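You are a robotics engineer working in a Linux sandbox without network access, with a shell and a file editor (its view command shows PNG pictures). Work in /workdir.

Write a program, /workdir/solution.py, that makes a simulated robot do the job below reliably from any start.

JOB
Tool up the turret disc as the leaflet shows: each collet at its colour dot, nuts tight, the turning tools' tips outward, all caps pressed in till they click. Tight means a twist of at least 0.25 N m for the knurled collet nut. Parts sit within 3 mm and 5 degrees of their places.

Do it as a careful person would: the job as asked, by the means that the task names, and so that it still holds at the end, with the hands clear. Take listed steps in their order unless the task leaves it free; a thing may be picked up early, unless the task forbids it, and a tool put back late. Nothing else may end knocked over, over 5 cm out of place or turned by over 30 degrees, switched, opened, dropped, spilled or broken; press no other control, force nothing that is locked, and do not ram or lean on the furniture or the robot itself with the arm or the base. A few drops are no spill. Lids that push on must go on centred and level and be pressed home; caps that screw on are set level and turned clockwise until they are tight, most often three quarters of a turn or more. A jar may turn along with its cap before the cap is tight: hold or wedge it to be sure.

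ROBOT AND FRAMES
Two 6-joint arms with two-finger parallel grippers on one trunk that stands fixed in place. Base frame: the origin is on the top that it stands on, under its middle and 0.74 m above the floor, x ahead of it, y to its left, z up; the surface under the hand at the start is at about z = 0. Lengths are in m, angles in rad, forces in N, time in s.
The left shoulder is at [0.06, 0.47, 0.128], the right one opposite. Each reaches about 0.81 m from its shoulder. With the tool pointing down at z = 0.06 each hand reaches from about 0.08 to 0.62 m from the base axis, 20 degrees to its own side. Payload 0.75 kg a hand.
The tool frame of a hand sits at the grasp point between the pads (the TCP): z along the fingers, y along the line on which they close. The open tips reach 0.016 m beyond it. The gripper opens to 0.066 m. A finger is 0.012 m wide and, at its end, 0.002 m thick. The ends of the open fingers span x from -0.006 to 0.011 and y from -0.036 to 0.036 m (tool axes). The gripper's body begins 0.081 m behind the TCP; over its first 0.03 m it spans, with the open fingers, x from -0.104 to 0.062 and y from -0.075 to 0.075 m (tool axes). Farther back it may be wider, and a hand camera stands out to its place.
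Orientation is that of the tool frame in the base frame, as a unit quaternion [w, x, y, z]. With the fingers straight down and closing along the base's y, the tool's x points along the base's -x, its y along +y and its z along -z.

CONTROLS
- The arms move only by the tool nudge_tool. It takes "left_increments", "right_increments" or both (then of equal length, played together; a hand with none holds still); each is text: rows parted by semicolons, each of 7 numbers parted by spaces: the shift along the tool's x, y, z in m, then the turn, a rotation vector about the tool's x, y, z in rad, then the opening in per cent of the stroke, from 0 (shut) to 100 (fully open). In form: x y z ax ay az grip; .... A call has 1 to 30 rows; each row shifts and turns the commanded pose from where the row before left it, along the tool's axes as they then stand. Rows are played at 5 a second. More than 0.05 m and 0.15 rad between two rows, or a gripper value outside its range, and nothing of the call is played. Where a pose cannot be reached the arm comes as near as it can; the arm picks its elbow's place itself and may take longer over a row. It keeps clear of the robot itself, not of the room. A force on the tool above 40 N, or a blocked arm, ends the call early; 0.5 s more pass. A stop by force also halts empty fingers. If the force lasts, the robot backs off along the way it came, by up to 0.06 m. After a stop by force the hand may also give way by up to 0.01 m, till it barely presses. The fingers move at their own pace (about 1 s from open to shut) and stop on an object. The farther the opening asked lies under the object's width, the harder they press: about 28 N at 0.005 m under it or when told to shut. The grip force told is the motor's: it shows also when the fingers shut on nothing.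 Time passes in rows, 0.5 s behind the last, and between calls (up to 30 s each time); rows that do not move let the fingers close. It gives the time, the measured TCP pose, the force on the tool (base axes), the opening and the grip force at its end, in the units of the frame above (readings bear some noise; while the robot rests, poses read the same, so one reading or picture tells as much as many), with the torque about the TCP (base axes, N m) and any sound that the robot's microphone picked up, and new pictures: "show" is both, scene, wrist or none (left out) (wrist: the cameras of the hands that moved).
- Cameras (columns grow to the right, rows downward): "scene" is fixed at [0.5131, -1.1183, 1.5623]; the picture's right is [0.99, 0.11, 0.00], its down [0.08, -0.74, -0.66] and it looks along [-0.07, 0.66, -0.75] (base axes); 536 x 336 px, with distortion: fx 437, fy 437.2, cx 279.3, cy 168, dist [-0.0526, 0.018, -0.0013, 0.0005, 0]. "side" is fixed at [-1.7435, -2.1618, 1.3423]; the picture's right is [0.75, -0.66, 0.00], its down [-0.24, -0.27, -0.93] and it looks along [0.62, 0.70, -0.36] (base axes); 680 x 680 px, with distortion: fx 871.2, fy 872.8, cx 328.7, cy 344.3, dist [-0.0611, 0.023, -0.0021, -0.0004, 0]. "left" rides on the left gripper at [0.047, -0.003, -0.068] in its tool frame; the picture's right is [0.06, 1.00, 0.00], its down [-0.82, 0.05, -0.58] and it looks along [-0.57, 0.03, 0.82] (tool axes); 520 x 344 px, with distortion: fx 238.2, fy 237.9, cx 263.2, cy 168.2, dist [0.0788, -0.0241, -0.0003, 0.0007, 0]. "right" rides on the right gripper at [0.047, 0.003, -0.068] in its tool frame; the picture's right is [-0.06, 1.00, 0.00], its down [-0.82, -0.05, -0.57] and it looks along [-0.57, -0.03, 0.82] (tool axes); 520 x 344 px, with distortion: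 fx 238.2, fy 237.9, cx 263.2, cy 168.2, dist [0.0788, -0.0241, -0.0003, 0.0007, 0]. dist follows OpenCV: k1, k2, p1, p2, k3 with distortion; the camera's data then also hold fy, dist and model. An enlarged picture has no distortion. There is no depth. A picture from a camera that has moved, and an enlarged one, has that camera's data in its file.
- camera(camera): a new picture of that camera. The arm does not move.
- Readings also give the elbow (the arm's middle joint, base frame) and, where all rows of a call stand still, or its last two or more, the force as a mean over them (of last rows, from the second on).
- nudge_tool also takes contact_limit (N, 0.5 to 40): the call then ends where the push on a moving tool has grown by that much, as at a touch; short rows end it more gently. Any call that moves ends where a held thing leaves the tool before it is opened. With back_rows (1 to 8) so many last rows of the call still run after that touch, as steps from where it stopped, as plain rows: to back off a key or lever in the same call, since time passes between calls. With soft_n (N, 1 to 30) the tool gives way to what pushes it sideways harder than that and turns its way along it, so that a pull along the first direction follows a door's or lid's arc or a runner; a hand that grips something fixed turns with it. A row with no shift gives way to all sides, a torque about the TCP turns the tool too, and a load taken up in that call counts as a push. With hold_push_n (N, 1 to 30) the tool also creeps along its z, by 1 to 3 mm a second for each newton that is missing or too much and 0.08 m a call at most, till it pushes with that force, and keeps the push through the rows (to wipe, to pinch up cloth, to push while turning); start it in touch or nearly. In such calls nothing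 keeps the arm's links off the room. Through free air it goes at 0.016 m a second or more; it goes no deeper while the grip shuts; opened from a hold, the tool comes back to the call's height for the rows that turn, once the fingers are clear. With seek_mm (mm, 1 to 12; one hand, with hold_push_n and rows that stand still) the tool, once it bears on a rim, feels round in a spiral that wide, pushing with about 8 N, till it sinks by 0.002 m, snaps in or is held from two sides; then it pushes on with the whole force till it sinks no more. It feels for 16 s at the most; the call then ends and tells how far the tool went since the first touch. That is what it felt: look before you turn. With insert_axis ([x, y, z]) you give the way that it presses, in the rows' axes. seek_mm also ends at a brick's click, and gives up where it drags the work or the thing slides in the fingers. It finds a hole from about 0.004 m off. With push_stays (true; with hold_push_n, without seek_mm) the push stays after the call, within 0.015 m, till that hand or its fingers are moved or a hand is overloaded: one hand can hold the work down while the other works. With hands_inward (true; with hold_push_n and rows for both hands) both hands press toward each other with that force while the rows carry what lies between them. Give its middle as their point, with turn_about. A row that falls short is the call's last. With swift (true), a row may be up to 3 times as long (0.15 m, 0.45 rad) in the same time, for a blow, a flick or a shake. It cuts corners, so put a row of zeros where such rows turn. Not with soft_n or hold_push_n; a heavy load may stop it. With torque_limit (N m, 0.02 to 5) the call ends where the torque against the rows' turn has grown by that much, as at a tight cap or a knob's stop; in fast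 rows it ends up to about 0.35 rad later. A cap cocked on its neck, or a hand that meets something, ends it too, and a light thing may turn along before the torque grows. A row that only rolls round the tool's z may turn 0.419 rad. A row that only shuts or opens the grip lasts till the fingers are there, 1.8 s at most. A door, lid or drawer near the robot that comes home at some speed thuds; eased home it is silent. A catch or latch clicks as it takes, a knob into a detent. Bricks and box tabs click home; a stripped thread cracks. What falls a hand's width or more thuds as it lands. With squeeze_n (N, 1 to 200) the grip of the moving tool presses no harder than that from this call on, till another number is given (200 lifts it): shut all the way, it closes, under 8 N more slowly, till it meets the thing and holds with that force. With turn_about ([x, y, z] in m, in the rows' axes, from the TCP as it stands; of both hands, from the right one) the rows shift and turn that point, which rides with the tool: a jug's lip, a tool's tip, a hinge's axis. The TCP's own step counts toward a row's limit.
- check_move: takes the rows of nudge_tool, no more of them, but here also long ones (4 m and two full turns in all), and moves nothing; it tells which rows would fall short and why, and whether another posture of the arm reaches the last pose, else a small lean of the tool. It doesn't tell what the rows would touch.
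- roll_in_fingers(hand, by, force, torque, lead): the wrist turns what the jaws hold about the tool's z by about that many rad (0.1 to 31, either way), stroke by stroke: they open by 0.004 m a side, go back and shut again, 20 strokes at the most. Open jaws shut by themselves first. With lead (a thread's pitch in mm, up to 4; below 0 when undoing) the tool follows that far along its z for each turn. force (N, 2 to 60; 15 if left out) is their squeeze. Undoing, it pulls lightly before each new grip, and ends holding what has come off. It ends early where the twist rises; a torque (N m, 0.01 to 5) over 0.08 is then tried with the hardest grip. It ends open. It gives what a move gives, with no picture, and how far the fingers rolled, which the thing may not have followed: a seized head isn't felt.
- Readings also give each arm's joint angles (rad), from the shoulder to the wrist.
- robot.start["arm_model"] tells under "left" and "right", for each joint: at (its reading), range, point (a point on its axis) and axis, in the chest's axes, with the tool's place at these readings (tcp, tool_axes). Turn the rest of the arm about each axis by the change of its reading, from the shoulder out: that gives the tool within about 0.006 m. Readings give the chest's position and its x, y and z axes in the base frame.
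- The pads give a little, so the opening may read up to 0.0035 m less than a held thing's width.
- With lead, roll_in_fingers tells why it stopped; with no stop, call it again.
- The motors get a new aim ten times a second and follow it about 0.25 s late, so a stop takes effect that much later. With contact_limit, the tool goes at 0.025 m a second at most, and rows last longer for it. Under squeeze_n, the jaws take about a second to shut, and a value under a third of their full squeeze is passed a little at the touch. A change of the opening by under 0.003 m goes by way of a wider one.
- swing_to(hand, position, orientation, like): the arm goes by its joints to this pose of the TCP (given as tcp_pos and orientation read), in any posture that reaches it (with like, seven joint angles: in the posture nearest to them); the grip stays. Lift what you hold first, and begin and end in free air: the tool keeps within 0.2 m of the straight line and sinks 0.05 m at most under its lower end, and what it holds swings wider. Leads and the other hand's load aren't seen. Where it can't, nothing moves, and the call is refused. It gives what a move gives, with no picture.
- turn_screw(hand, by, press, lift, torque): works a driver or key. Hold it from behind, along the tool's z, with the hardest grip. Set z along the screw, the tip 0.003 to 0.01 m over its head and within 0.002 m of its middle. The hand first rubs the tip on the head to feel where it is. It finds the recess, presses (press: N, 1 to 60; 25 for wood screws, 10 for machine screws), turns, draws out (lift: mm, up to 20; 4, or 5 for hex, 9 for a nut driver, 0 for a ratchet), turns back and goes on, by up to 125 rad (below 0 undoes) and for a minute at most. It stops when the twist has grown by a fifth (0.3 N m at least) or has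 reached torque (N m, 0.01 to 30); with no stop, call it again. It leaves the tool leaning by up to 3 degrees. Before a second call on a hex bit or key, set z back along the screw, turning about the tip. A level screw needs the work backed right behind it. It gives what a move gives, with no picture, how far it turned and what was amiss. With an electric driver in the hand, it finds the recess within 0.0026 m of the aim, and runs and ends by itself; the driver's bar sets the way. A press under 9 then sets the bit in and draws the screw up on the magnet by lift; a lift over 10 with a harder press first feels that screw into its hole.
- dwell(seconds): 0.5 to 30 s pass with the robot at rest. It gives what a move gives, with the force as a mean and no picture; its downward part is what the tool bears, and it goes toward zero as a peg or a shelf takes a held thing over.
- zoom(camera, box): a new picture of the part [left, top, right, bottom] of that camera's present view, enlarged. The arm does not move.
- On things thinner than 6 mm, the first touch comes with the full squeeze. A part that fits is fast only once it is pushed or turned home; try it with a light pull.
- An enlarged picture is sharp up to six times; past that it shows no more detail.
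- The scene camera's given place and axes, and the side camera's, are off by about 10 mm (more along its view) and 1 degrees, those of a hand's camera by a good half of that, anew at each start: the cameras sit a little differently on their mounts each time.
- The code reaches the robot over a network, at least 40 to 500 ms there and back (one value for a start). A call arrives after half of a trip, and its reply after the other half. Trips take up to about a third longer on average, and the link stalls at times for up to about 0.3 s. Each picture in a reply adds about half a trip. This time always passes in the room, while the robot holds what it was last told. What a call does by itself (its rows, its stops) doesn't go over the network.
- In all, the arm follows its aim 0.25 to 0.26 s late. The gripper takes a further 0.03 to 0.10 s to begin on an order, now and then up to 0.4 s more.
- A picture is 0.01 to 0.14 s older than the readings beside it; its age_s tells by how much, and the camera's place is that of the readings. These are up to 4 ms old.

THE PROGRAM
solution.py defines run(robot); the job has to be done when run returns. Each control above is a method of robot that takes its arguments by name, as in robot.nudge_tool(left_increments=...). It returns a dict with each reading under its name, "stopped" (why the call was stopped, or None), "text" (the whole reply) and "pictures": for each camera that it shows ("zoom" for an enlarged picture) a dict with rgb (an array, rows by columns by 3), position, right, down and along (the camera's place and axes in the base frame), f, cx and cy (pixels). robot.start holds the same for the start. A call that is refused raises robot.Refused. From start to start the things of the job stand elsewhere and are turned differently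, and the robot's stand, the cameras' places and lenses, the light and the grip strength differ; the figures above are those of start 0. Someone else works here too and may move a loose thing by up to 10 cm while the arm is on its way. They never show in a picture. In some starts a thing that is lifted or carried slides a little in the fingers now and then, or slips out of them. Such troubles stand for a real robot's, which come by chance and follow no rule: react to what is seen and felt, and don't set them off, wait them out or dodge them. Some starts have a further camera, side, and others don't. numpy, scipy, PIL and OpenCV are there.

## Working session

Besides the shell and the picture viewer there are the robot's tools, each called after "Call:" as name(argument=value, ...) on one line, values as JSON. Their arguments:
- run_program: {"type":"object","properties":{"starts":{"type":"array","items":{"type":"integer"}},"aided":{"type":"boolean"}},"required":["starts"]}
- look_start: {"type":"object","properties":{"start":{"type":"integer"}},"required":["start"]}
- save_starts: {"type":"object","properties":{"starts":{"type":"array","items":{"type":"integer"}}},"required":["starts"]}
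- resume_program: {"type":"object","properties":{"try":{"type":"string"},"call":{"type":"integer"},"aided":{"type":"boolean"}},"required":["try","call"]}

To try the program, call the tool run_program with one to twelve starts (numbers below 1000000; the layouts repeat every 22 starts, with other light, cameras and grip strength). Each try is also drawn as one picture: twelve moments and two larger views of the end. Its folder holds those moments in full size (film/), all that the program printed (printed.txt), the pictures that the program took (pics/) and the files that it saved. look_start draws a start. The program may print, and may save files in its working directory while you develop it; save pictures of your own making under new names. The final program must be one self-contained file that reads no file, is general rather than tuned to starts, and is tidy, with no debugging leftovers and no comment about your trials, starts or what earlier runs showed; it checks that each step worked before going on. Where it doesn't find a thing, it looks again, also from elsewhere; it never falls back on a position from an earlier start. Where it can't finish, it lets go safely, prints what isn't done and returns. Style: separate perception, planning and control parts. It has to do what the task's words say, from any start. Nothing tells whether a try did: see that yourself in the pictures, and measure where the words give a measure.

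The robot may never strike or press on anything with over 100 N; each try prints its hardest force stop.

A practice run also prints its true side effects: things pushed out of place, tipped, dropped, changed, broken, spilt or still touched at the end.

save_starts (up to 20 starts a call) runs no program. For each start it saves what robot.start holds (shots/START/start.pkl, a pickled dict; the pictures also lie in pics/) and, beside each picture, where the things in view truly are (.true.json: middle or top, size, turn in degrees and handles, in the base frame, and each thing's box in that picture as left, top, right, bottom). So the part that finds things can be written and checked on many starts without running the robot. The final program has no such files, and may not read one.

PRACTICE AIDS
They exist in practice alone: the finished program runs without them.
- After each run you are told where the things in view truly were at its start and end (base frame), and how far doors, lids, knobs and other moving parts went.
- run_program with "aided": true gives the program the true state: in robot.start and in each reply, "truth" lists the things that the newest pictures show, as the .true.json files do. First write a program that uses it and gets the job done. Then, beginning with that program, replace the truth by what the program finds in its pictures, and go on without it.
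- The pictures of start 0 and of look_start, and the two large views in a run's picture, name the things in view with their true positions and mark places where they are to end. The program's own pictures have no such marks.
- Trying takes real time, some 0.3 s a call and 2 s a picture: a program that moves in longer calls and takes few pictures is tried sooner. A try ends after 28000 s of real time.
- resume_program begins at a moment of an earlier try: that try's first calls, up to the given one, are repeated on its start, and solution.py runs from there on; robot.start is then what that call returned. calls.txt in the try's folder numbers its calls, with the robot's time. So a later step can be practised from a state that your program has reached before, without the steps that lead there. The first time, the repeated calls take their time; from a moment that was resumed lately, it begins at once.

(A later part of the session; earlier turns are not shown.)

Call:
run_program(starts=[134,135,136])

```text
start 134: the program ran to its end; ended at 262 s after 248 calls; force stops 0; side effects: none; picture: runs/025_start134/film.png
truly, at the start (base frame, m): collet holder middle [0.551, 0.37, 0.037], turned -135.0 degrees; red collet middle [0.411, -0.119, 0.038], turned -72.0 degrees; gold spot drill middle [0.467, -0.078, 0.037], turned -72.0 degrees; collet holder middle [0.577, 0.532, 0.037], turned -146.0 degrees; yellow collet middle [0.434, -0.19, 0.038], turned -72.0 degrees; black twist drill middle [0.482, -0.124, 0.042], turned -72.0 degrees; collet holder middle [0.212, 0.186, 0.037], turned -2.0 degrees; green collet middle [0.457, -0.261, 0.038], turned -72.0 degrees; silver reamer middle [0.497, -0.17, 0.041], turned -72.0 degrees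; turning holder middle [0.112, 0.249, 0.037], turned -118.0 degrees; black facing tool middle [0.503, -0.218, 0.039], turned -72.0 degrees; turning holder middle [0.247, 0.434, 0.023], turned -122.0 degrees; silver threading tool middle [0.519, -0.264, 0.039], turned -72.0 degrees; knurled collet nut middle [0.283, -0.006, 0.013], turned 79.0 degrees; knurled collet nut middle [0.223, -0.078, 0.013], turned 31.0 degrees; knurled collet nut middle [0.324, -0.26, 0.013], turned -10.0 degrees
truly, at the end (base frame, m): collet holder middle [0.551, 0.37, 0.037], turned -135.0 degrees; red collet middle [0.411, -0.119, 0.038], turned -72.0 degrees; gold spot drill middle [0.467, -0.078, 0.037], turned -72.0 degrees; collet holder middle [0.577, 0.532, 0.037], turned -146.0 degrees; yellow collet middle [0.434, -0.19, 0.038], turned -72.0 degrees; black twist drill middle [0.482, -0.124, 0.042], turned -72.0 degrees; collet holder middle [0.212, 0.186, 0.037], turned -2.0 degrees; green collet middle [0.457, -0.261, 0.038], turned -72.0 degrees; silver reamer middle [0.497, -0.17, 0.041], turned -72.0 degrees; turning holder middle [0.112, 0.249, 0.037], turned -118.0 degrees; black facing tool middle [0.503, -0.218, 0.039], turned -72.0 degrees; turning holder middle [0.247, 0.434, 0.023], turned -122.0 degrees; silver threading tool middle [0.519, -0.264, 0.039], turned -72.0 degrees; knurled collet nut middle [0.283, -0.006, 0.013], turned 79.0 degrees; knurled collet nut middle [0.223, -0.078, 0.013], turned 31.0 degrees; knurled collet nut middle [0.324, -0.26, 0.013], turned -10.0 degrees

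start 135: the program ran to its end; ended at 265 s after 248 calls; force stops 0; side effects: none; picture: runs/025_start135/film.png
truly, at the start (base frame, m): collet holder middle [0.481, 0.511, 0.037], turned -53.0 degrees; red collet middle [0.358, -0.136, 0.038], turned -85.0 degrees; gold spot drill middle [0.422, -0.109, 0.037], turned -85.0 degrees; collet holder middle [0.271, 0.349, 0.023], turned 96.0 degrees; yellow collet middle [0.364, -0.21, 0.038], turned -85.0 degrees; black twist drill middle [0.426, -0.157, 0.042], turned -85.0 degrees; collet holder middle [0.347, 0.536, 0.037], turned 22.0 degrees; green collet middle [0.37, -0.285, 0.038], turned -85.0 degrees; silver reamer middle [0.43, -0.205, 0.041], turned -85.0 degrees; turning holder middle [0.224, 0.221, 0.037], turned -36.0 degrees; black facing tool middle [0.425, -0.254, 0.039], turned -85.0 degrees; turning holder middle [0.608, 0.326, 0.037], turned 14.0 degrees; silver threading tool middle [0.429, -0.302, 0.039], turned -85.0 degrees; knurled collet nut middle [0.104, -0.032, 0.013], turned -40.0 degrees; knurled collet nut middle [0.248, -0.217, 0.013], turned 91.0 degrees; knurled collet nut middle [0.098, -0.297, 0.013], turned 165.0 degrees
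truly, at the end (base frame, m): collet holder middle [0.481, 0.511, 0.037], turned -53.0 degrees; red collet middle [0.358, -0.136, 0.038], turned -85.0 degrees; gold spot drill middle [0.422, -0.109, 0.037], turned -85.0 degrees; collet holder middle [0.271, 0.349, 0.023], turned 96.0 degrees; yellow collet middle [0.364, -0.21, 0.038], turned -85.0 degrees; black twist drill middle [0.426, -0.157, 0.042], turned -85.0 degrees; collet holder middle [0.347, 0.536, 0.037], turned 22.0 degrees; green collet middle [0.37, -0.285, 0.038], turned -85.0 degrees; silver reamer middle [0.43, -0.205, 0.041], turned -85.0 degrees; turning holder middle [0.224, 0.221, 0.037], turned -36.0 degrees; black facing tool middle [0.425, -0.254, 0.039], turned -85.0 degrees; turning holder middle [0.608, 0.326, 0.037], turned 14.0 degrees; silver threading tool middle [0.429, -0.302, 0.039], turned -85.0 degrees; knurled collet nut middle [0.104, -0.032, 0.013], turned -40.0 degrees; knurled collet nut middle [0.248, -0.217, 0.013], turned 91.0 degrees; knurled collet nut middle [0.098, -0.297, 0.013], turned 165.0 degrees

start 136: the program ran to its end; ended at 273 s after 248 calls; force stops 0; side effects: none; picture: runs/025_start136/film.png
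truly, at the start (base frame, m): collet holder middle [0.213, 0.578, 0.037], turned 139.0 degrees; red collet middle [0.358, -0.083, 0.038], turned -99.0 degrees; gold spot drill middle [0.427, -0.073, 0.037], turned -99.0 degrees; collet holder middle [0.561, 0.367, 0.037], turned 66.0 degrees; yellow collet middle [0.346, -0.157, 0.038], turned -99.0 degrees; black twist drill middle [0.419, -0.121, 0.042], turned -99.0 degrees; collet holder middle [0.18, 0.227, 0.037], turned 45.0 degrees; green collet middle [0.334, -0.231, 0.038], turned -99.0 degrees; silver reamer middle [0.412, -0.168, 0.041], turned -99.0 degrees; turning holder middle [0.424, 0.543, 0.037], turned 37.0 degrees; black facing tool middle [0.395, -0.214, 0.039], turned -99.0 degrees; turning holder middle [0.478, 0.175, 0.037], turned -24.0 degrees; silver threading tool middle [0.388, -0.261, 0.039], turned -99.0 degrees; knurled collet nut middle [0.095, -0.085, 0.013], turned 25.0 degrees; knurled collet nut middle [0.231, -0.224, 0.013], turned -78.0 degrees; knurled collet nut middle [0.124, -0.214, 0.013], turned 70.0 degrees
truly, at the end (base frame, m): collet holder middle [0.213, 0.578, 0.037], turned 139.0 degrees; red collet middle [0.358, -0.083, 0.038], turned -99.0 degrees; gold spot drill middle [0.427, -0.073, 0.037], turned -99.0 degrees; collet holder middle [0.561, 0.367, 0.037], turned 66.0 degrees; yellow collet middle [0.346, -0.157, 0.038], turned -99.0 degrees; black twist drill middle [0.419, -0.121, 0.042], turned -99.0 degrees; collet holder middle [0.18, 0.227, 0.037], turned 45.0 degrees; green collet middle [0.334, -0.231, 0.038], turned -99.0 degrees; silver reamer middle [0.412, -0.168, 0.041], turned -99.0 degrees; turning holder middle [0.424, 0.543, 0.037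], turned 37.0 degrees; black facing tool middle [0.395, -0.214, 0.039], turned -99.0 degrees; turning holder middle [0.478, 0.175, 0.037], turned -24.0 degrees; silver threading tool middle [0.388, -0.261, 0.039], turned -99.0 degrees; knurled collet nut middle [0.095, -0.085, 0.013], turned 25.0 degrees; knurled collet nut middle [0.231, -0.224, 0.013], turned -78.0 degrees; knurled collet nut middle [0.124, -0.214, 0.013], turned 70.0 degrees
```

```bash
cd /workdir; wc -l src/*.py; ls tmp | head -100; ls runs | tail -20
```

```text
   278 src/a_geometry.py
   113 src/b_kinematics.py
   194 src/c_view.py
   237 src/d_catalogue.py
    45 src/e_fitting.py
    55 src/f_calibration.py
    79 src/g_world.py
   191 src/h_search.py
    53 src/i_survey.py
    49 src/j_tracking.py
   101 src/k_clearance.py
   204 src/l_grasps.py
    71 src/m_lookout.py
   178 src/n_routes.py
    26 src/o_strokes.py
   207 src/p_arm.py
   138 src/q_scout.py
   105 src/r_handling.py
   141 src/s_fitter.py
    90 src/t_job.py
  2555 total
_all.py
allv.pkl
allv2.pkl
base.py
cal0.pkl
cal44.py
dev.py
devlog.py
discfit.py
discfit2.py
e1.py
e2.py
e3.py
e4.py
e5.py
e6.py
e7.py
e8.py
e9.py
ed.py
err44.pkl
hand.pkl
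jm.py
jm2.py
jm3.py
jm4.py
jm5.py
kin.py
lay.py
lg.py
lib.py
m0.png
m1.png
mk.sh
mo.py
mock.py
mont.py
o1.txt
o2.txt
obs.pkl
old_best_shift.py
parts.pkl
pfit.py
pr.sh
rect.py
res.py
resume.py
rv.py
src_ctx3
src_ctx4
src_ctx5
sv.py
t1.py
t10.py
t11.py
t12.py
t13.py
t14.py
t15.py
t16.py
t2.py
t20.py
t21.py
t22.py
t23.py
t24.py
t25.py
t26.py
t27.py
t28.py
t29.py
t3.py
t30.py
t4.py
t5.py
t6.py
t7.py
t8.py
t9.py
v.png
world110.pkl
world111.pkl
world112.pkl
world113.pkl
world114.pkl
world115.pkl
world116.pkl
world117.pkl
world118.pkl
world119.pkl
world120.pkl
world121.pkl
world122.pkl
world123.pkl
world124.pkl
world125.pkl
world126.pkl
world127.pkl
world128.pkl
world129.pkl
016_start117
016_start123
016_start125
016_start127
017_start0
018_start0
018_start1
019_start111
019_start112
020_start111
020_start112
021_start111
022_start111
023_start134
023_start135
023_start136
024_start134
025_start134
025_start135
025_start136
```

```bash
cd /workdir; cat src/p_arm.py src/o_strokes.py
```

```text
# =============================================================================
# Control: one arm
# =============================================================================

class Trouble(Exception):
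    """A step did not go as it should; spot is where things may no longer be as they were seen."""

    def __init__(self, message, spot=None):
        super().__init__(message)
        self.spot = spot


class GiveUp(Exception):
    """The job cannot be finished."""


class Link:
    """The robot, and its latest reply."""

    def __init__(self, robot):
        self.robot = robot
        self.reply = robot.start
        self.snaps = 0

    def call(self, control, **arguments):
        try:
            reply = getattr(self.robot, control)(**arguments)
        except self.robot.Refused as refusal:
            raise Trouble(f"{control} was refused: {refusal}") from refusal
        self.reply = {**self.reply, **reply}
        self.snaps += "snap" in str(reply.get("heard"))
        return reply


class Arm:
    # How far each joint trails its command before friction lets it move.
    PLAY = np.array([2.4, 12, 9, 2.2, 3.8, 2.4]) * 1e-3
    STROKE = 66.0

    def __init__(self, link, side):
        self.link, self.side = link, side
        self.chain = Chain(link.reply, side)
        self.lead = np.zeros(6)
        self.lag = np.zeros(3)   # how far the last move fell short, beyond what the play explains
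        self.opening = self.STROKE
        self.lens = HandView(link.reply["pictures"][side], self.chain, link.reply)
        self.held = None    # the thing in the fingers
        self.grasp = None   # how it was meant to be held
        self.grip = None    # its pose in the tool's frame

    @property
    def reading(self):
        return self.chain.read_tool(self.link.reply)

    @property
    def tool(self):
        """Where the tool truly is."""
        return self.chain.true_tool(self.reading, self.chain.joints_for(self.reading))

    @property
    def gap(self):
        return self.link.reply[self.side + "_finger_gap"] / MM

    @property
    def force(self):
        return np.array(self.link.reply[self.side + "_wrist_force"])

    def moving_bodies(self):
        hand = (hand_shape(round(self.gap)), np.eye(4))
        return [hand, (self.held.shape, self.grip)] if self.held else [hand]

    def send(self, steps, **options):
        """Play steps of the tool, each along its own axes; returns the last reply."""
        opening = min(100.0, 100 * self.opening / self.STROKE)
        rows = [" ".join(f"{value:.6f}" for value in (*step, opening)) for step in steps]
        for first in range(0, len(rows), 30):
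            last = first + 30 >= len(rows)
            arguments = {**options, "show": options.get("show", "none") if last else "none"}
            reply = self.link.call("nudge_tool", **{self.side + "_increments": ";".join(rows[first:first + 30])}, **arguments)
            if reply["stopped"]:
                break
        if self.held:
            self.held.frame = self.tool @ self.grip
            if self.gap < self.grasp.width - 6 or "left the tool" in (reply["stopped"] or ""):
                thing, self.held = self.held, None
                thing.frame = shift(z=-thing.frame[2, 3]) @ thing.frame
                raise Trouble(f"the {thing.kind.name} slipped from the {self.side} hand", thing.middle)
        return reply

    def rest(self, rows=1, **options):
        return self.send([np.zeros(6)] * rows, **options)

    def set_opening(self, opening, **options):
        self.opening = opening
        return self.rest(**options)

    def move(self, waypoints, straight=False, speed=0.2, **options):
        """Go through true tool poses, by straight lines or by the joints, allowing for the joints' play."""
        chain = self.chain
        start = chain.joints_for(self.reading)
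        before, lead, steps = start, self.lead, []
        for waypoint in waypoints:
            goal = chain.joints_for(chain.reading_for(waypoint))
            way = np.sign(goal - before) * (np.abs(goal - before) > 0.12 * self.PLAY)
            needed = np.clip(0.4 * np.abs(goal - before), 0.3 * self.PLAY, self.PLAY)
            command, lead = before + lead, np.where(way != 0, way * np.maximum(way * lead, needed), lead)
            steps += self.steps_between(command, before + lead, goal + lead, straight, speed)
            if waypoint is not waypoints[-1]:
                steps.append(np.zeros(6))
            before = goal
        self.lead = np.zeros(6)
        reply = self.send(steps, **options)
        if not reply["stopped"]:
            reached = chain.joints_for(self.reading)
            self.lead = np.clip(goal + lead - reached, -self.PLAY, self.PLAY)
            self.lag = (chain.links(goal + lead)[2] - chain.links(reached + self.lead)[2])[:3, 3]
        return reply

    def steps_between(self, command, a, b, straight, speed):
        """Rows that take the command, which is now near the joint angles a, from there to b."""
        start, end = self.chain.links(a)[2], self.chain.links(b)[2]
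        count = max(1, math.ceil(np.abs(b - a).max() / 0.16), math.ceil(np.linalg.norm((end - start)[:3, 3]) / speed * 5))
        while True:
            times = np.linspace(0, 1, count + 1)
            shares = times - 0.6 * np.sin(2 * math.pi * times) / (2 * math.pi)
            poses = [blend(start, end, share) if straight else self.chain.links(a + (b - a) * share)[2] for share in shares]
            steps = [untwist(inverse(p) @ q) for p, q in zip([self.chain.links(command)[2]] + poses[1:], poses[1:])]
            if all(np.linalg.norm(step[:3]) < 0.048 and np.linalg.norm(step[3:]) < 0.145 for step in steps):
                return steps
            count += 1 + count // 10

    def settle(self, target, point=(0, 0, 0), across=0.5 * MM, along=1.0 * MM, tries=7):
        """Correct the tool's pose until a point that rides with it is in place; returns its remaining error."""
        for attempt in range(tries + 1):
            tool = self.tool
            error = apply(target, point) - apply(tool, point)
            askew = np.linalg.norm(rotvec(target[:3, :3].T @ tool[:3, :3])) > 0.8 * DEG
            ease = 1 + 0.15 * attempt
            if attempt == tries or (math.hypot(*error[:2]) < across * ease and abs(error[2]) < along * ease and not askew):
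                return error
            self.move([target if askew else shift(*error) @ tool], straight=True, speed=0.05)

    def glide(self, target, way, step=0.012, give=0.007):
        """Come to a pose along a line, in steps that each mend the last one's error.

        Returns False, with the push taken off, where something holds the tool back by more than give.
        """
        behind, short = 0.0, (target - self.tool)[:3, 3] @ way
        for _ in range(math.ceil(abs(short) / step) + 8):
            left = short * (1 - 1 / max(1, math.ceil(short / step)))
            if self.move([shift(*-way * left) @ target], straight=True, speed=0.07)["stopped"]:
                return False
            behind, short = max(0.0, behind + self.lag @ way), (target - self.tool)[:3, 3] @ way
            if behind > give:
                self.send([untwist(shift(*-way @ self.tool[:3, :3] * min(behind, 0.04)))])
                return False
            if short < 2 * MM:
                break
        return short < 4 * MM

    def view(self):
        reply = self.link.call("camera", camera=self.side)
        return HandView(reply["pictures"][self.side], self.chain, self.link.reply)

    def zoom(self, points, most=6.0):
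        """An enlarged view that holds the points."""
        pixels = self.lens.project(apply(inverse(self.tool @ self.chain.true_mount()), points))
        reply = self.link.call("zoom", camera=self.side, box=self.lens.box_round(pixels, most))
        return HandView(reply["pictures"]["zoom"], self.chain, self.link.reply)


class Crew:
    """Both arms, moving among the things of the world and keeping out of each other's way."""

    def __init__(self, robot):
        self.link = Link(robot)
        self.arms = [Arm(self.link, side) for side in ("left", "right")]
        self.world = World([arm.chain for arm in self.arms])
        self.lowest = VANTAGE_HEIGHT - 0.035   # travel stays this high till the table's things are known

    def other(self, arm):
        return self.arms[1 - self.arms.index(arm)]

    def arm_for(self, hold):
        return next(arm for arm in self.arms if arm.chain is hold.chain)

    def travel(self, arm, goal):
        """Move an arm to a pose, round the things and the other hand."""
        other = self.other(arm)
        bodies = self.world.bodies(arm.held) + [(hand_shape(round(other.gap)), other.tool)]
        path = plan_path(arm.chain, Obstacles(bodies), arm.moving_bodies(), arm.tool, goal, self.lowest)
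        if path is None:
            raise Trouble(f"the {arm.side} arm has no clear way")
        reply = arm.move(path)
        if reply["stopped"]:
            raise Trouble(f"the {arm.side} arm was stopped on its way: {reply['stopped']}", arm.tool[:3, 3])

    def park(self, arm):
        if np.linalg.norm(arm.tool[:3, 3] - vantage(arm.chain, 0.2)[:3, 3]) > 0.03:
            self.travel(arm, vantage(arm.chain, 0.2))

    def go(self, arm, goal):
        """Move an arm to a pose, with the other one out of the way."""
        other = self.other(arm)
        if (other.tool[1, 3] - goal[1, 3]) * np.sign(other.chain.shoulder[1]) < 0.4 or abs(other.tool[1, 3]) < 0.3:
            self.park(other)
        self.travel(arm, goal)
# =============================================================================
# Planning: turning a nut
# =============================================================================

STROKE_STEP = 15 * DEG


def plan_stroke(chains, obstacles, frame):
    """The best chain, and its run of tool poses clockwise round a seated nut; (None, None) if no hand gets at it."""
    best = (np.inf, None, None)
    for pitch, chain in itertools.product(sorted(range(-35, 36, 5), key=abs), chains):
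        if 0.08 * abs(pitch) > best[0]:
            break
        grasp = pitched(17 * MM, 0, pitch * DEG, 7 * MM) @ shift(2 * MM)
        tools = np.array([frame @ turn(UP, -k * STROKE_STEP) @ grasp for k in range(24)])
        costs = np.maximum(chain.strain(tools), chain.strain(tools @ shift(z=-BACK_OFF * 0.7)))
        for k in np.flatnonzero(np.isfinite(costs)):
            room = obstacles.clearance_along(hand_at(NUT_OPENING), way_in(tools[k]))
            costs[k] += 1.5 * ramp(room, 8 * MM, 2 * MM) if room > 2 * MM else np.inf
        joints = chain.joints_for(tools)
        for first, count in itertools.product(range(24), range(3, 16)):
            run = np.arange(first, first + count) % 24
            cost = 0.08 * abs(pitch) + costs[run].max() + 12 / (count - 1)
            if cost < best[0] and np.abs(np.diff(joints[run], axis=0)).max() < 0.45:
                best = (cost, chain, tools[run])
    return best[1:]
```

```bash
cd /workdir; cat src/q_scout.py src/r_handling.py src/s_fitter.py src/t_job.py
```

```text
# =============================================================================
# Control: looking about
# =============================================================================

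class Scout:
    """Takes the hands' cameras round the table and keeps the world up to date."""

    def __init__(self, crew):
        self.crew, self.world = crew, crew.world
        self.eyes = []   # where the present search has looked from

    def tour(self, arm, places, stops, *apart_from):
        """Bring an arm to one good viewpoint after another; yields its lookout at each."""
        lookout = Lookout(arm.lens, places, self.world.bodies(*apart_from), self.eyes)
        for _ in range(stops):
            tool = lookout.next(arm.tool)
            if tool is None:
                return
            self.crew.go(arm, tool)
            if arm.opening < arm.STROKE:
                arm.set_opening(arm.STROKE)
            yield lookout

    def share(self, spots):
        """For each empty hand, the spots that lie nearer to it than to another."""
        arms = [arm for arm in self.crew.arms if not arm.held]
        nearest = np.argmin([np.linalg.norm(spots - arm.chain.shoulder, axis=1) for arm in arms], axis=0)
        return [(arm, nearest == i) for i, arm in enumerate(arms) if (nearest == i).any()]

    def sweep(self, stops, near=None, within=None):
        """Wide views that cover the table as far as the arms reach, or a part of it."""
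        spots = self.world.grid[::8, ::8][self.world.on_table[::8, ::8]]
        spots = spots[np.linalg.norm(spots - near * (1, 1, 0), axis=1) < within] if near is not None else spots
        spots = spots + UP * (self.world.ground(spots) + 0.02)[:, None]
        views = []
        for arm, mine in self.share(spots):
            mine &= np.linalg.norm(spots - arm.chain.shoulder, axis=1) < 0.7
            if mine.any():
                for lookout in self.tour(arm, spots[mine, None], stops):
                    views.append(arm.view())
                    if lookout.wanted.max() < 0.15:
                        break
        return views

    def close_ups(self, spots, radius=0.045, *apart_from):
        """Enlarged views of each spot, from two sides at least."""
        spots, views = np.array(spots), []
        for arm, mine in self.share(spots):
            places = np.array([ring_round(spot, radius) for spot in spots[mine]])
            counts = np.zeros(len(places))
            for lookout in self.tour(arm, places, 2 + len(places), *apart_from):
                due = (lookout.seen > 0.2 * lookout.seen.max()) & (counts < 2)
                while due.any():
                    views.append(arm.zoom(places[np.argmax(due * lookout.seen)], 3.5))
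                    shown = views[-1].shows(views[-1].pixels(places.reshape(-1, 3))).reshape(len(places), -1).all(axis=1)
                    shown[np.argmax(due * lookout.seen)] = True
                    counts += shown & due
                    due &= ~shown
                lookout.wanted = (counts < 2) / (1 + 0.5 * counts)
        return views

    def calibrate(self):
        """Sweep the table, and learn the arms' errors from the disc; returns the views."""
        survey = Survey(self.world, [arm.chain for arm in self.crew.arms])
        for arm in self.crew.arms:
            arm.move([shift(z=VANTAGE_HEIGHT - arm.tool[2, 3]) @ arm.tool], straight=True)
        views = self.sweep(12)
        for arm in self.crew.arms:
            survey.learn_camera([view for view in views if view.chain is arm.chain])
        survey.find_disc(views)
        if survey.disc is None:
            views += self.sweep(20)
            survey.find_disc(views)
        if survey.disc is None:
            raise Trouble("the disc was not found")
        for arm in self.crew.arms:
            arm.lens.relocate()
            views += [arm.view() for _ in self.tour(arm, [ring_round(survey.disc.frame[:3, 3] + UP * 0.02, 0.06)], 6)]
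        if not survey.find_disc(views):
            raise Trouble("the disc was not seen by both hands")
        survey.refine(views)
        return views

    def survey(self):
        """Find everything that the job needs, and what stands in its way."""
        views = self.calibrate()
        self.world.find_table(views)
        self.take_stock(views)
        self.hunt(PARTS, 1)

    def missing(self, kinds):
        return list((Counter(kinds) - Counter(thing.kind for thing in self.world.things)).elements())

    def hunt(self, kinds, rounds):
        """Search the whole table, from new viewpoints each round, while one of these things is lacking."""
        for _ in range(rounds):
            if self.missing(kinds):
                self.take_stock(self.sweep(14))

    def look_again(self, spot):
        """Forget the loose things round a spot, and find them anew."""
        held = [arm.held for arm in self.crew.arms]
        stale = [thing for thing in self.world.things if thing.kind in (*PARTS, PLATE, RACK) and not thing.fitted
                 and thing not in held and np.linalg.norm((thing.middle - spot)[:2]) < 0.11 + thing.shape.radius]
        stale += [thing for thing in self.world.things if self.world.rack_round(thing.frame) in stale and thing not in held]
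        views = self.sweep(6, spot, 0.22)
        self.world.things = [thing for thing in self.world.things if thing not in stale]
        self.take_stock(views, spot, 0.35)

    def take_stock(self, views, near=None, within=None):
        """Find whatever the world lacks, starting from these wide views."""
        for kind in self.missing([LEAFLET, PLATE, RACK]):
            if not Search(self.world, views).find([kind])[0]:
                views += self.sweep(8)
                Search(self.world, views).find([kind])
        self.crew.lowest = TRAVEL_HEIGHT
        for rack in self.world.all_of(RACK):
            if self.missing(RACKED) and (near is None or np.linalg.norm(rack.middle - near) < within):
                close = self.close_ups(apply(rack.frame, [(0, y, 0.015) for y in (-0.07, 0, 0.07)]), 0.055)
                Search(self.world, close).find_racked(self.missing(RACKED), rack)
                views += close
        if self.missing(PARTS):
            views += self.find(self.missing(PARTS), views, near, within)
        self.eyes = self.eyes + [view.frame[:3, 3] for view in views] if self.missing(PARTS) else []

    def find(self, kinds, views, near=None, within=None):
        """Search wide views for things, and enter those that close-ups bear out; returns the close-ups."""
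        sighted, doubtful = Search(self.world, views).find(kinds, near, within)
        spots = [thing.middle for thing in sighted]
        for _, kind, frame in doubtful:
            spot = apply(frame, kind.shape.middle)
            if len(spots) < len(kinds) + 1 and all(np.linalg.norm(spot - other) > 0.03 for other in spots):
                spots.append(spot)
        close = self.close_ups(spots, 0.045, *sighted) if spots else []
        self.world.things = [thing for thing in self.world.things if thing not in sighted]
        if close:
            Search(self.world, close).find(kinds, near, within)
        return close
# =============================================================================
# Control: taking, passing on and letting go
# =============================================================================

class Handler:
    PRESENT = 0.33

    def __init__(self, crew):
        self.crew, self.world = crew, crew.world

    def pick(self, thing, hold):
        """Take a thing from where it rests and lift it clear, unless it turns out to need another grasp."""
        arm = self.crew.arm_for(hold)
        thing.frame, arm.opening = hold.frame, hold.opening
        self.crew.go(arm, hold.tool @ shift(z=-BACK_OFF))
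        self.confirm(arm, thing)
        if np.abs(apply(thing.frame, thing.shape.corners) - apply(hold.frame, thing.shape.corners)).max() > 7 * MM:
            return
        obstacles = Obstacles(self.world.bodies(thing))
        rise = next((z for z in (0.04, 0.06) if obstacles.clearance(thing.shape, shift(z=z) @ thing.frame) > 4 * MM), 0.08)
        self.grab(arm, thing, hold.grasp)
        self.take_up(arm, thing, hold.grasp)
        if not arm.glide(shift(z=rise) @ arm.tool, UP, 0.014, 0.025):
            raise Trouble(f"the {thing.kind.name} does not come up")

    def confirm(self, arm, thing):
        view = arm.zoom(apply(thing.frame, thing.shape.middle + 1.3 * (thing.shape.corners - thing.shape.middle)), 4)
        score, frame = sight_resting(self.world, view, thing)
        if score < self.PRESENT:
            raise Trouble(f"the {thing.kind.name} is not where it was seen", thing.middle)
        thing.frame = frame

    def grab(self, arm, thing, grasp):
        """Bring the open fingers round a thing and shut them."""
        tool = thing.frame @ grasp.frame
        near = tool @ shift(z=-0.022)
        arm.move([near], straight=True, speed=0.1)
        arm.settle(near, across=1.5 * MM, along=3 * MM, tries=3)
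        if not arm.glide(tool, tool[:3, 2], 0.008):
            raise Trouble(f"something keeps the {arm.side} hand from the {thing.kind.name}", thing.middle)
        arm.settle(tool, across=1.0 * MM, along=0.7 * MM, tries=3)
        arm.set_opening(0)
        if not -4 < arm.gap - grasp.width < 2:
            raise Trouble(f"the fingers shut to {arm.gap:.0f} mm on the {thing.kind.name}", thing.middle)

    @staticmethod
    def take_up(arm, thing, grasp):
        arm.held, arm.grasp = thing, grasp
        arm.grip = between_fingers(inverse(arm.tool) @ thing.frame, grasp)

    def check_grip(self, arm):
        """Look how the held part sits in the fingers."""
        thing = arm.held
        view = arm.zoom(apply(thing.frame, thing.shape.corners), 4)
        fit = sight_held(view, arm.tool, thing.shape, between_fingers(arm.grip, arm.grasp))
        arm.grip, thing.frame = inverse(arm.tool) @ fit.frame, fit.frame

    @staticmethod
    def let_go(arm, opening, back_off=True):
        """Open the fingers and draw the hand back."""
        arm.held = None
        arm.set_opening(opening)
        if back_off:
            tool = arm.tool
            arm.glide(tool @ shift(z=-0.03), -tool[:3, 2], 0.016, 0.02)
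            arm.move([tool @ shift(z=-BACK_OFF)], straight=True, speed=0.12)

    def draw_clear(self, arm):
        """Take a hand that is among the things, or at the other hand, out the way it came."""
        other = self.crew.other(arm)
        bodies = self.world.bodies(arm.held) + ([] if arm.held else [(hand_shape(round(other.gap)), other.tool)])
        cramped = Obstacles(bodies).clearance_along(arm.moving_bodies(), [arm.tool]) < 0.015
        if arm.held and cramped:
            arm.glide(shift(z=0.04) @ arm.tool, UP, give=0.03)
        elif not arm.held and (cramped or arm.opening == 0):
            self.let_go(arm, arm.opening or min(arm.STROKE, arm.gap + 12), cramped)

    def set_down(self, hold):
        """Put the held part on the table."""
        arm = self.crew.arm_for(hold)
        self.crew.go(arm, shift(z=0.03) @ hold.frame @ inverse(arm.grip))
        self.check_grip(arm)
        tool, thing = hold.frame @ inverse(arm.grip), arm.held
        arm.glide(shift(z=5 * MM) @ tool, -UP)
        arm.glide(shift(z=-4 * MM) @ tool, -UP, 0.005, 0.004)
        if arm.tool[2, 3] > tool[2, 3] + 5 * MM:
            raise Trouble(f"something lies where the {thing.kind.name} was to be put down", thing.middle)
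        thing.frame = shift(*(thing.frame - hold.frame)[:2, 3]) @ hold.frame
        self.let_go(arm, hold.opening)

    def hand_over(self, giving, taking):
        """Pass the held part to the other hand."""
        giver, taker = self.crew.arm_for(giving), self.crew.arm_for(taking)
        thing = giver.held
        self.crew.go(giver, giving.tool)
        giver.settle(giving.tool, across=2 * MM, along=2 * MM, tries=2)
        self.check_grip(giver)
        taker.opening = taking.opening
        self.crew.travel(taker, thing.frame @ taking.grasp.frame @ shift(z=-BACK_OFF))
        view = taker.zoom(apply(thing.frame, thing.shape.corners), 4)
        thing.frame = sight_offered(view, thing, giver.moving_bodies()[0][0], giver.tool).frame
        self.grab(taker, thing, taking.grasp)
        self.take_up(taker, thing, taking.grasp)
        self.let_go(giver, giving.opening)
        self.crew.park(giver)
# =============================================================================
# Control: seating the parts
# =============================================================================

class Fitter:
    """Does one step's work at the disc."""

    PROBES = [(0, 0), (0, 0), (1.5, 0), (-1.5, 0), (0, 1.5), (0, -1.5), (3, 0), (-3, 0)]
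    CAP_PUSH = 25
    SEEN = 0.3

    def __init__(self, crew, scout, handler, step):
        self.crew, self.world, self.scout, self.handler, self.step = crew, crew.world, scout, handler, step
        self.disc = self.world.all_of(DISC)[0]
        self.place = self.disc.frame @ step.place

    def fitted(self, kind):
        """The thing of a kind that is already fitted at this step's station, or None."""
        return next((thing for thing in self.world.all_of(kind)
                     if thing.fitted and np.linalg.norm((thing.frame - self.place)[:2, 3]) < 0.01), None)

    def sight_seat(self, arm):
        """The small motion from where the seat is held to be to where this hand sees it."""
        error = sight_fixed(self.world, arm.view(), self.disc, self.disc.frame).frame @ inverse(self.disc.frame)
        if self.step.seat is not DISC:
            seat = self.fitted(self.step.seat)
            view = arm.zoom(apply(seat.frame, seat.shape.corners[seat.shape.corners[:, 2] > 0.02]), 4)
            fit = sight_fixed(self.world, view, seat, error @ seat.frame)
            if fit.support > self.SEEN:
                error = fit.frame @ inverse(seat.frame)
        return error

    def above(self, arm, target, height):
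        """The tool's pose with the held part that many millimetres over the target."""
        return shift(z=height * MM) @ target @ inverse(arm.grip)

    def insert(self, hold):
        """Put the held part in its seat, unless it has moved so in the fingers that its way must be planned anew."""
        arm, step = self.crew.arm_for(hold), self.step
        thing, planned = arm.held, arm.grip
        self.place = shift(z=(self.place - hold.frame)[2, 3]) @ hold.frame
        self.crew.go(arm, self.above(arm, self.place, step.entry + 18))
        snaps = self.crew.link.snaps
        for probe in self.PROBES:
            self.handler.check_grip(arm)
            if np.abs(apply(arm.grip, thing.shape.corners) - apply(planned, thing.shape.corners)).max() > 7 * MM:
                return
            if self.lower(arm, probe) or self.crew.link.snaps > snaps:
                break
            arm.glide(self.above(arm, self.place, step.entry + 12), UP, give=0.03)
        else:
            raise Trouble(f"the {thing.kind.name} does not go in")
        if step.kind in CAPS:
            self.press(arm)
        thing.frame = self.place
        self.handler.let_go(arm, hold.opening)
        if step.kind in CAPS:
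            self.snap_in(arm, thing, snaps)
        elif self.inspect(arm, thing, step.proud) > step.proud + 2.5:
            raise Trouble(f"the {thing.kind.name} has not gone all the way in")
        thing.frame, thing.fitted = self.place, True

    def lower(self, arm, probe):
        """Let the held part down into its seat, aiming off by the probe; whether it went in."""
        step = self.step
        arm.glide(self.above(arm, self.place, step.entry + 9), -UP, give=0.02)
        target = self.sight_seat(arm) @ self.place
        across = arm.tool[:3, 1]
        target = shift(*(probe[0] * np.cross(across, UP) + probe[1] * across) * MM) @ target
        arm.settle(self.above(arm, target, step.entry + 4), point=arm.grip[:3, 3], across=0.5 * MM, along=2 * MM, tries=5)
        if step.kind is NUT:
            arm.glide(self.above(arm, target, 19), -UP, 0.012, 0.005)
            arm.settle(self.above(arm, target, 18), point=arm.grip[:3, 3], across=0.6 * MM, along=2 * MM, tries=4)
        else:
            arm.glide(self.above(arm, target, max(step.entry - 6, 0)), -UP, 0.005, 0.004)
        if (arm.held.frame - target)[2, 3] / MM < step.entry - 3.5:
            arm.glide(self.above(arm, target, step.proud - 3), -UP, 0.006, 0.007)
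        return (arm.held.frame - target)[2, 3] / MM < step.proud + 4

    def press(self, arm):
        arm.lead[:] = 0
        arm.rest(12, hold_push_n=self.CAP_PUSH, insert_axis=[float(value) for value in -arm.tool[2, :3]])

    def snap_in(self, arm, thing, snaps):
        """Press on a cap with shut fingers until it has clicked."""
        for _ in range(3):
            if self.crew.link.snaps > snaps:
                return
            self.inspect(arm, thing, self.step.proud)
            axes = arm.tool[:3, :3]
            tips = finger_shape(0).corners @ axes.T
            lowest = tips[tips[:, 2] < tips[:, 2].min() + 2 * MM].mean(axis=0)
            tool = pose(apply(thing.frame, (0, 0, thing.shape.bounds[1, 2])) - lowest, axes)
            arm.set_opening(0)
            arm.move([shift(z=0.02) @ tool], straight=True, speed=0.1)
            arm.settle(shift(z=0.012) @ tool, across=MM, along=3 * MM, tries=3)
            arm.glide(tool, -UP, 0.005, 0.005)
            self.press(arm)
            arm.glide(shift(z=0.03) @ tool, UP, give=0.03)
            arm.opening = arm.STROKE
            arm.move([tool @ shift(z=-BACK_OFF)], straight=True, speed=0.1)
        if self.crew.link.snaps == snaps:
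            raise Trouble(f"the {thing.kind.name} does not click in")

    def inspect(self, arm, thing, expected):
        """Look that the part stands on its seat's axis; returns how many millimetres it is above its place."""
        top = shift(z=self.step.entry * MM * 0.3) @ self.place
        view = arm.zoom(np.vstack([apply(frame, thing.shape.corners * (1.3, 1.3, 1)) for frame in (self.place, top)]), 4)
        heights = [expected, *np.arange(0, min(self.step.entry, 36) + 3, 4)]
        fit, height = sight_seated(self.world, [view], thing, self.place, heights)
        if fit.support < self.SEEN or height < -2.5:
            views = self.scout.close_ups([apply(self.place, thing.shape.middle)], 0.045, thing)
            fit, height = sight_seated(self.world, views, thing, self.place, heights)
        if fit.support < self.SEEN or height < -2.5:
            thing.fitted = False
            raise Trouble(f"the {thing.kind.name} is not in its seat", thing.middle)
        thing.frame = fit.frame
        return height

    def tighten(self, nut):
        """Screw a nut down, stroke by stroke, until it resists."""
        chain, tools = plan_stroke([arm.chain for arm in self.crew.arms], Obstacles(self.world.bodies(nut)), self.place)
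        if chain is None:
            raise Trouble("no hand gets at the nut")
        arm = next(arm for arm in self.crew.arms if arm.chain is chain)
        arm.opening = NUT_OPENING
        self.crew.go(arm, tools[0] @ shift(z=-BACK_OFF))
        height = self.inspect(arm, nut, self.step.proud)
        stops = tools[np.linspace(0, len(tools) - 1, len(tools) // 6 + 2).astype(int)]
        sweep = (len(tools) - 1) * STROKE_STEP
        arm.glide(shift(z=height * MM) @ tools[0], tools[0][:3, 2])
        for _ in range(math.ceil(32 / sweep)):
            arm.settle(shift(z=height * MM) @ tools[0], across=0.8 * MM, along=2 * MM, tries=3)
            arm.set_opening(0)
            height = max(0.0, height - NUT_LEAD * sweep / (2 * math.pi))
            reply = arm.move(list(shift(z=(height - 2) * MM) @ stops[1:]), straight=True, torque_limit=0.3)
            if reply["stopped"]:
                return arm, tools
            arm.set_opening(NUT_OPENING)
            arm.move(list(shift(z=height * MM) @ stops[-2::-1]), straight=True)
        raise Trouble("the nut does not come tight")
# =============================================================================
# The job
# =============================================================================

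class Job:
    ATTEMPTS = 16

    def __init__(self, crew):
        self.crew, self.world = crew, crew.world
        self.chains = [arm.chain for arm in crew.arms]
        self.scout, self.handler = Scout(crew), Handler(crew)
        self.holds = []   # what the hands are trying just now

    def router(self, step, thing):
        return Router(self.world, self.chains, step, thing, self.world.all_of(DISC)[0].frame @ step.place)

    def loose(self, kind):
        return [thing for thing in self.world.all_of(kind) if not thing.fitted]

    def fetch(self, step):
        """Pick up the part that can best be brought to the step's seat."""
        if not self.loose(step.kind):
            self.scout.hunt([step.kind] * (len(self.world.all_of(step.kind)) + 1), 4)
        routers = [self.router(step, thing) for thing in self.loose(step.kind)]
        if not routers:
            raise GiveUp(f"no {step.kind.name} was found")
        route, router = min(((router.direct(router.picks), router) for router in routers), key=lambda pair: pair[0].cost)
        for other in routers:
            better = other.indirect(other.picks, route)
            if better is not route:
                route, router = better, other
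        if route.cost == np.inf:
            route, router = min(((router.aside(router.picks), router) for router in routers), key=lambda pair: pair[0].cost)
        if route.cost == np.inf:
            raise Trouble(f"no hand can get at the {step.kind.name}", router.thing.middle)
        self.holds = [route.start]
        self.handler.pick(router.thing, route.start)

    def carry_on(self, fitter, arm):
        """Take the held part one leg further."""
        router = self.router(fitter.step, arm.held)
        sources = [InHand(arm.chain, arm.held.kind, arm.grasp._replace(frame=inverse(arm.grip)))]
        route = router.indirect(sources, router.direct(sources))
        if route.cost == np.inf:
            route = router.aside(sources)
        self.holds = [hold for hold in (route.end, route.taker) if hold.chain]
        if route.way == "seat":
            fitter.insert(route.end)
        elif route.way == "table":
            self.handler.set_down(route.end)
        elif route.way == "air":
            self.handler.hand_over(route.end, route.taker)
        else:
            raise Trouble(f"there is no way on for the {arm.held.kind.name}")

    def advance(self, step):
        """Do the next piece of a step's work; returns whether the step is done."""
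        fitter = Fitter(self.crew, self.scout, self.handler, step)
        thing, arm = fitter.fitted(step.kind), next((arm for arm in self.crew.arms if arm.held), None)
        self.holds = []
        if thing and step.kind is NUT:
            fitter.tighten(thing)
        elif arm:
            self.carry_on(fitter, arm)
        elif not thing:
            self.fetch(step)
        return thing is not None

    def recover(self, trouble):
        """Draw the hands clear, and look again where things may have changed."""
        self.world.setbacks += [hold.tool for hold in self.holds]
        self.holds = []
        for arm in sorted(self.crew.arms, key=lambda arm: arm.held is not None):
            self.handler.draw_clear(arm)
        if trouble.spot is not None:
            self.scout.look_again(trouble.spot)

    def do(self, step):
        self.world.setbacks, pending = [], None
        for _ in range(self.ATTEMPTS):
            try:
                if pending:
                    self.recover(pending)
                pending = None
                if self.advance(step):
                    return
            except Trouble as trouble:
                print(f"{step}: {trouble}")
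                pending = trouble
        raise GiveUp(f"{step} could not be fitted")
```

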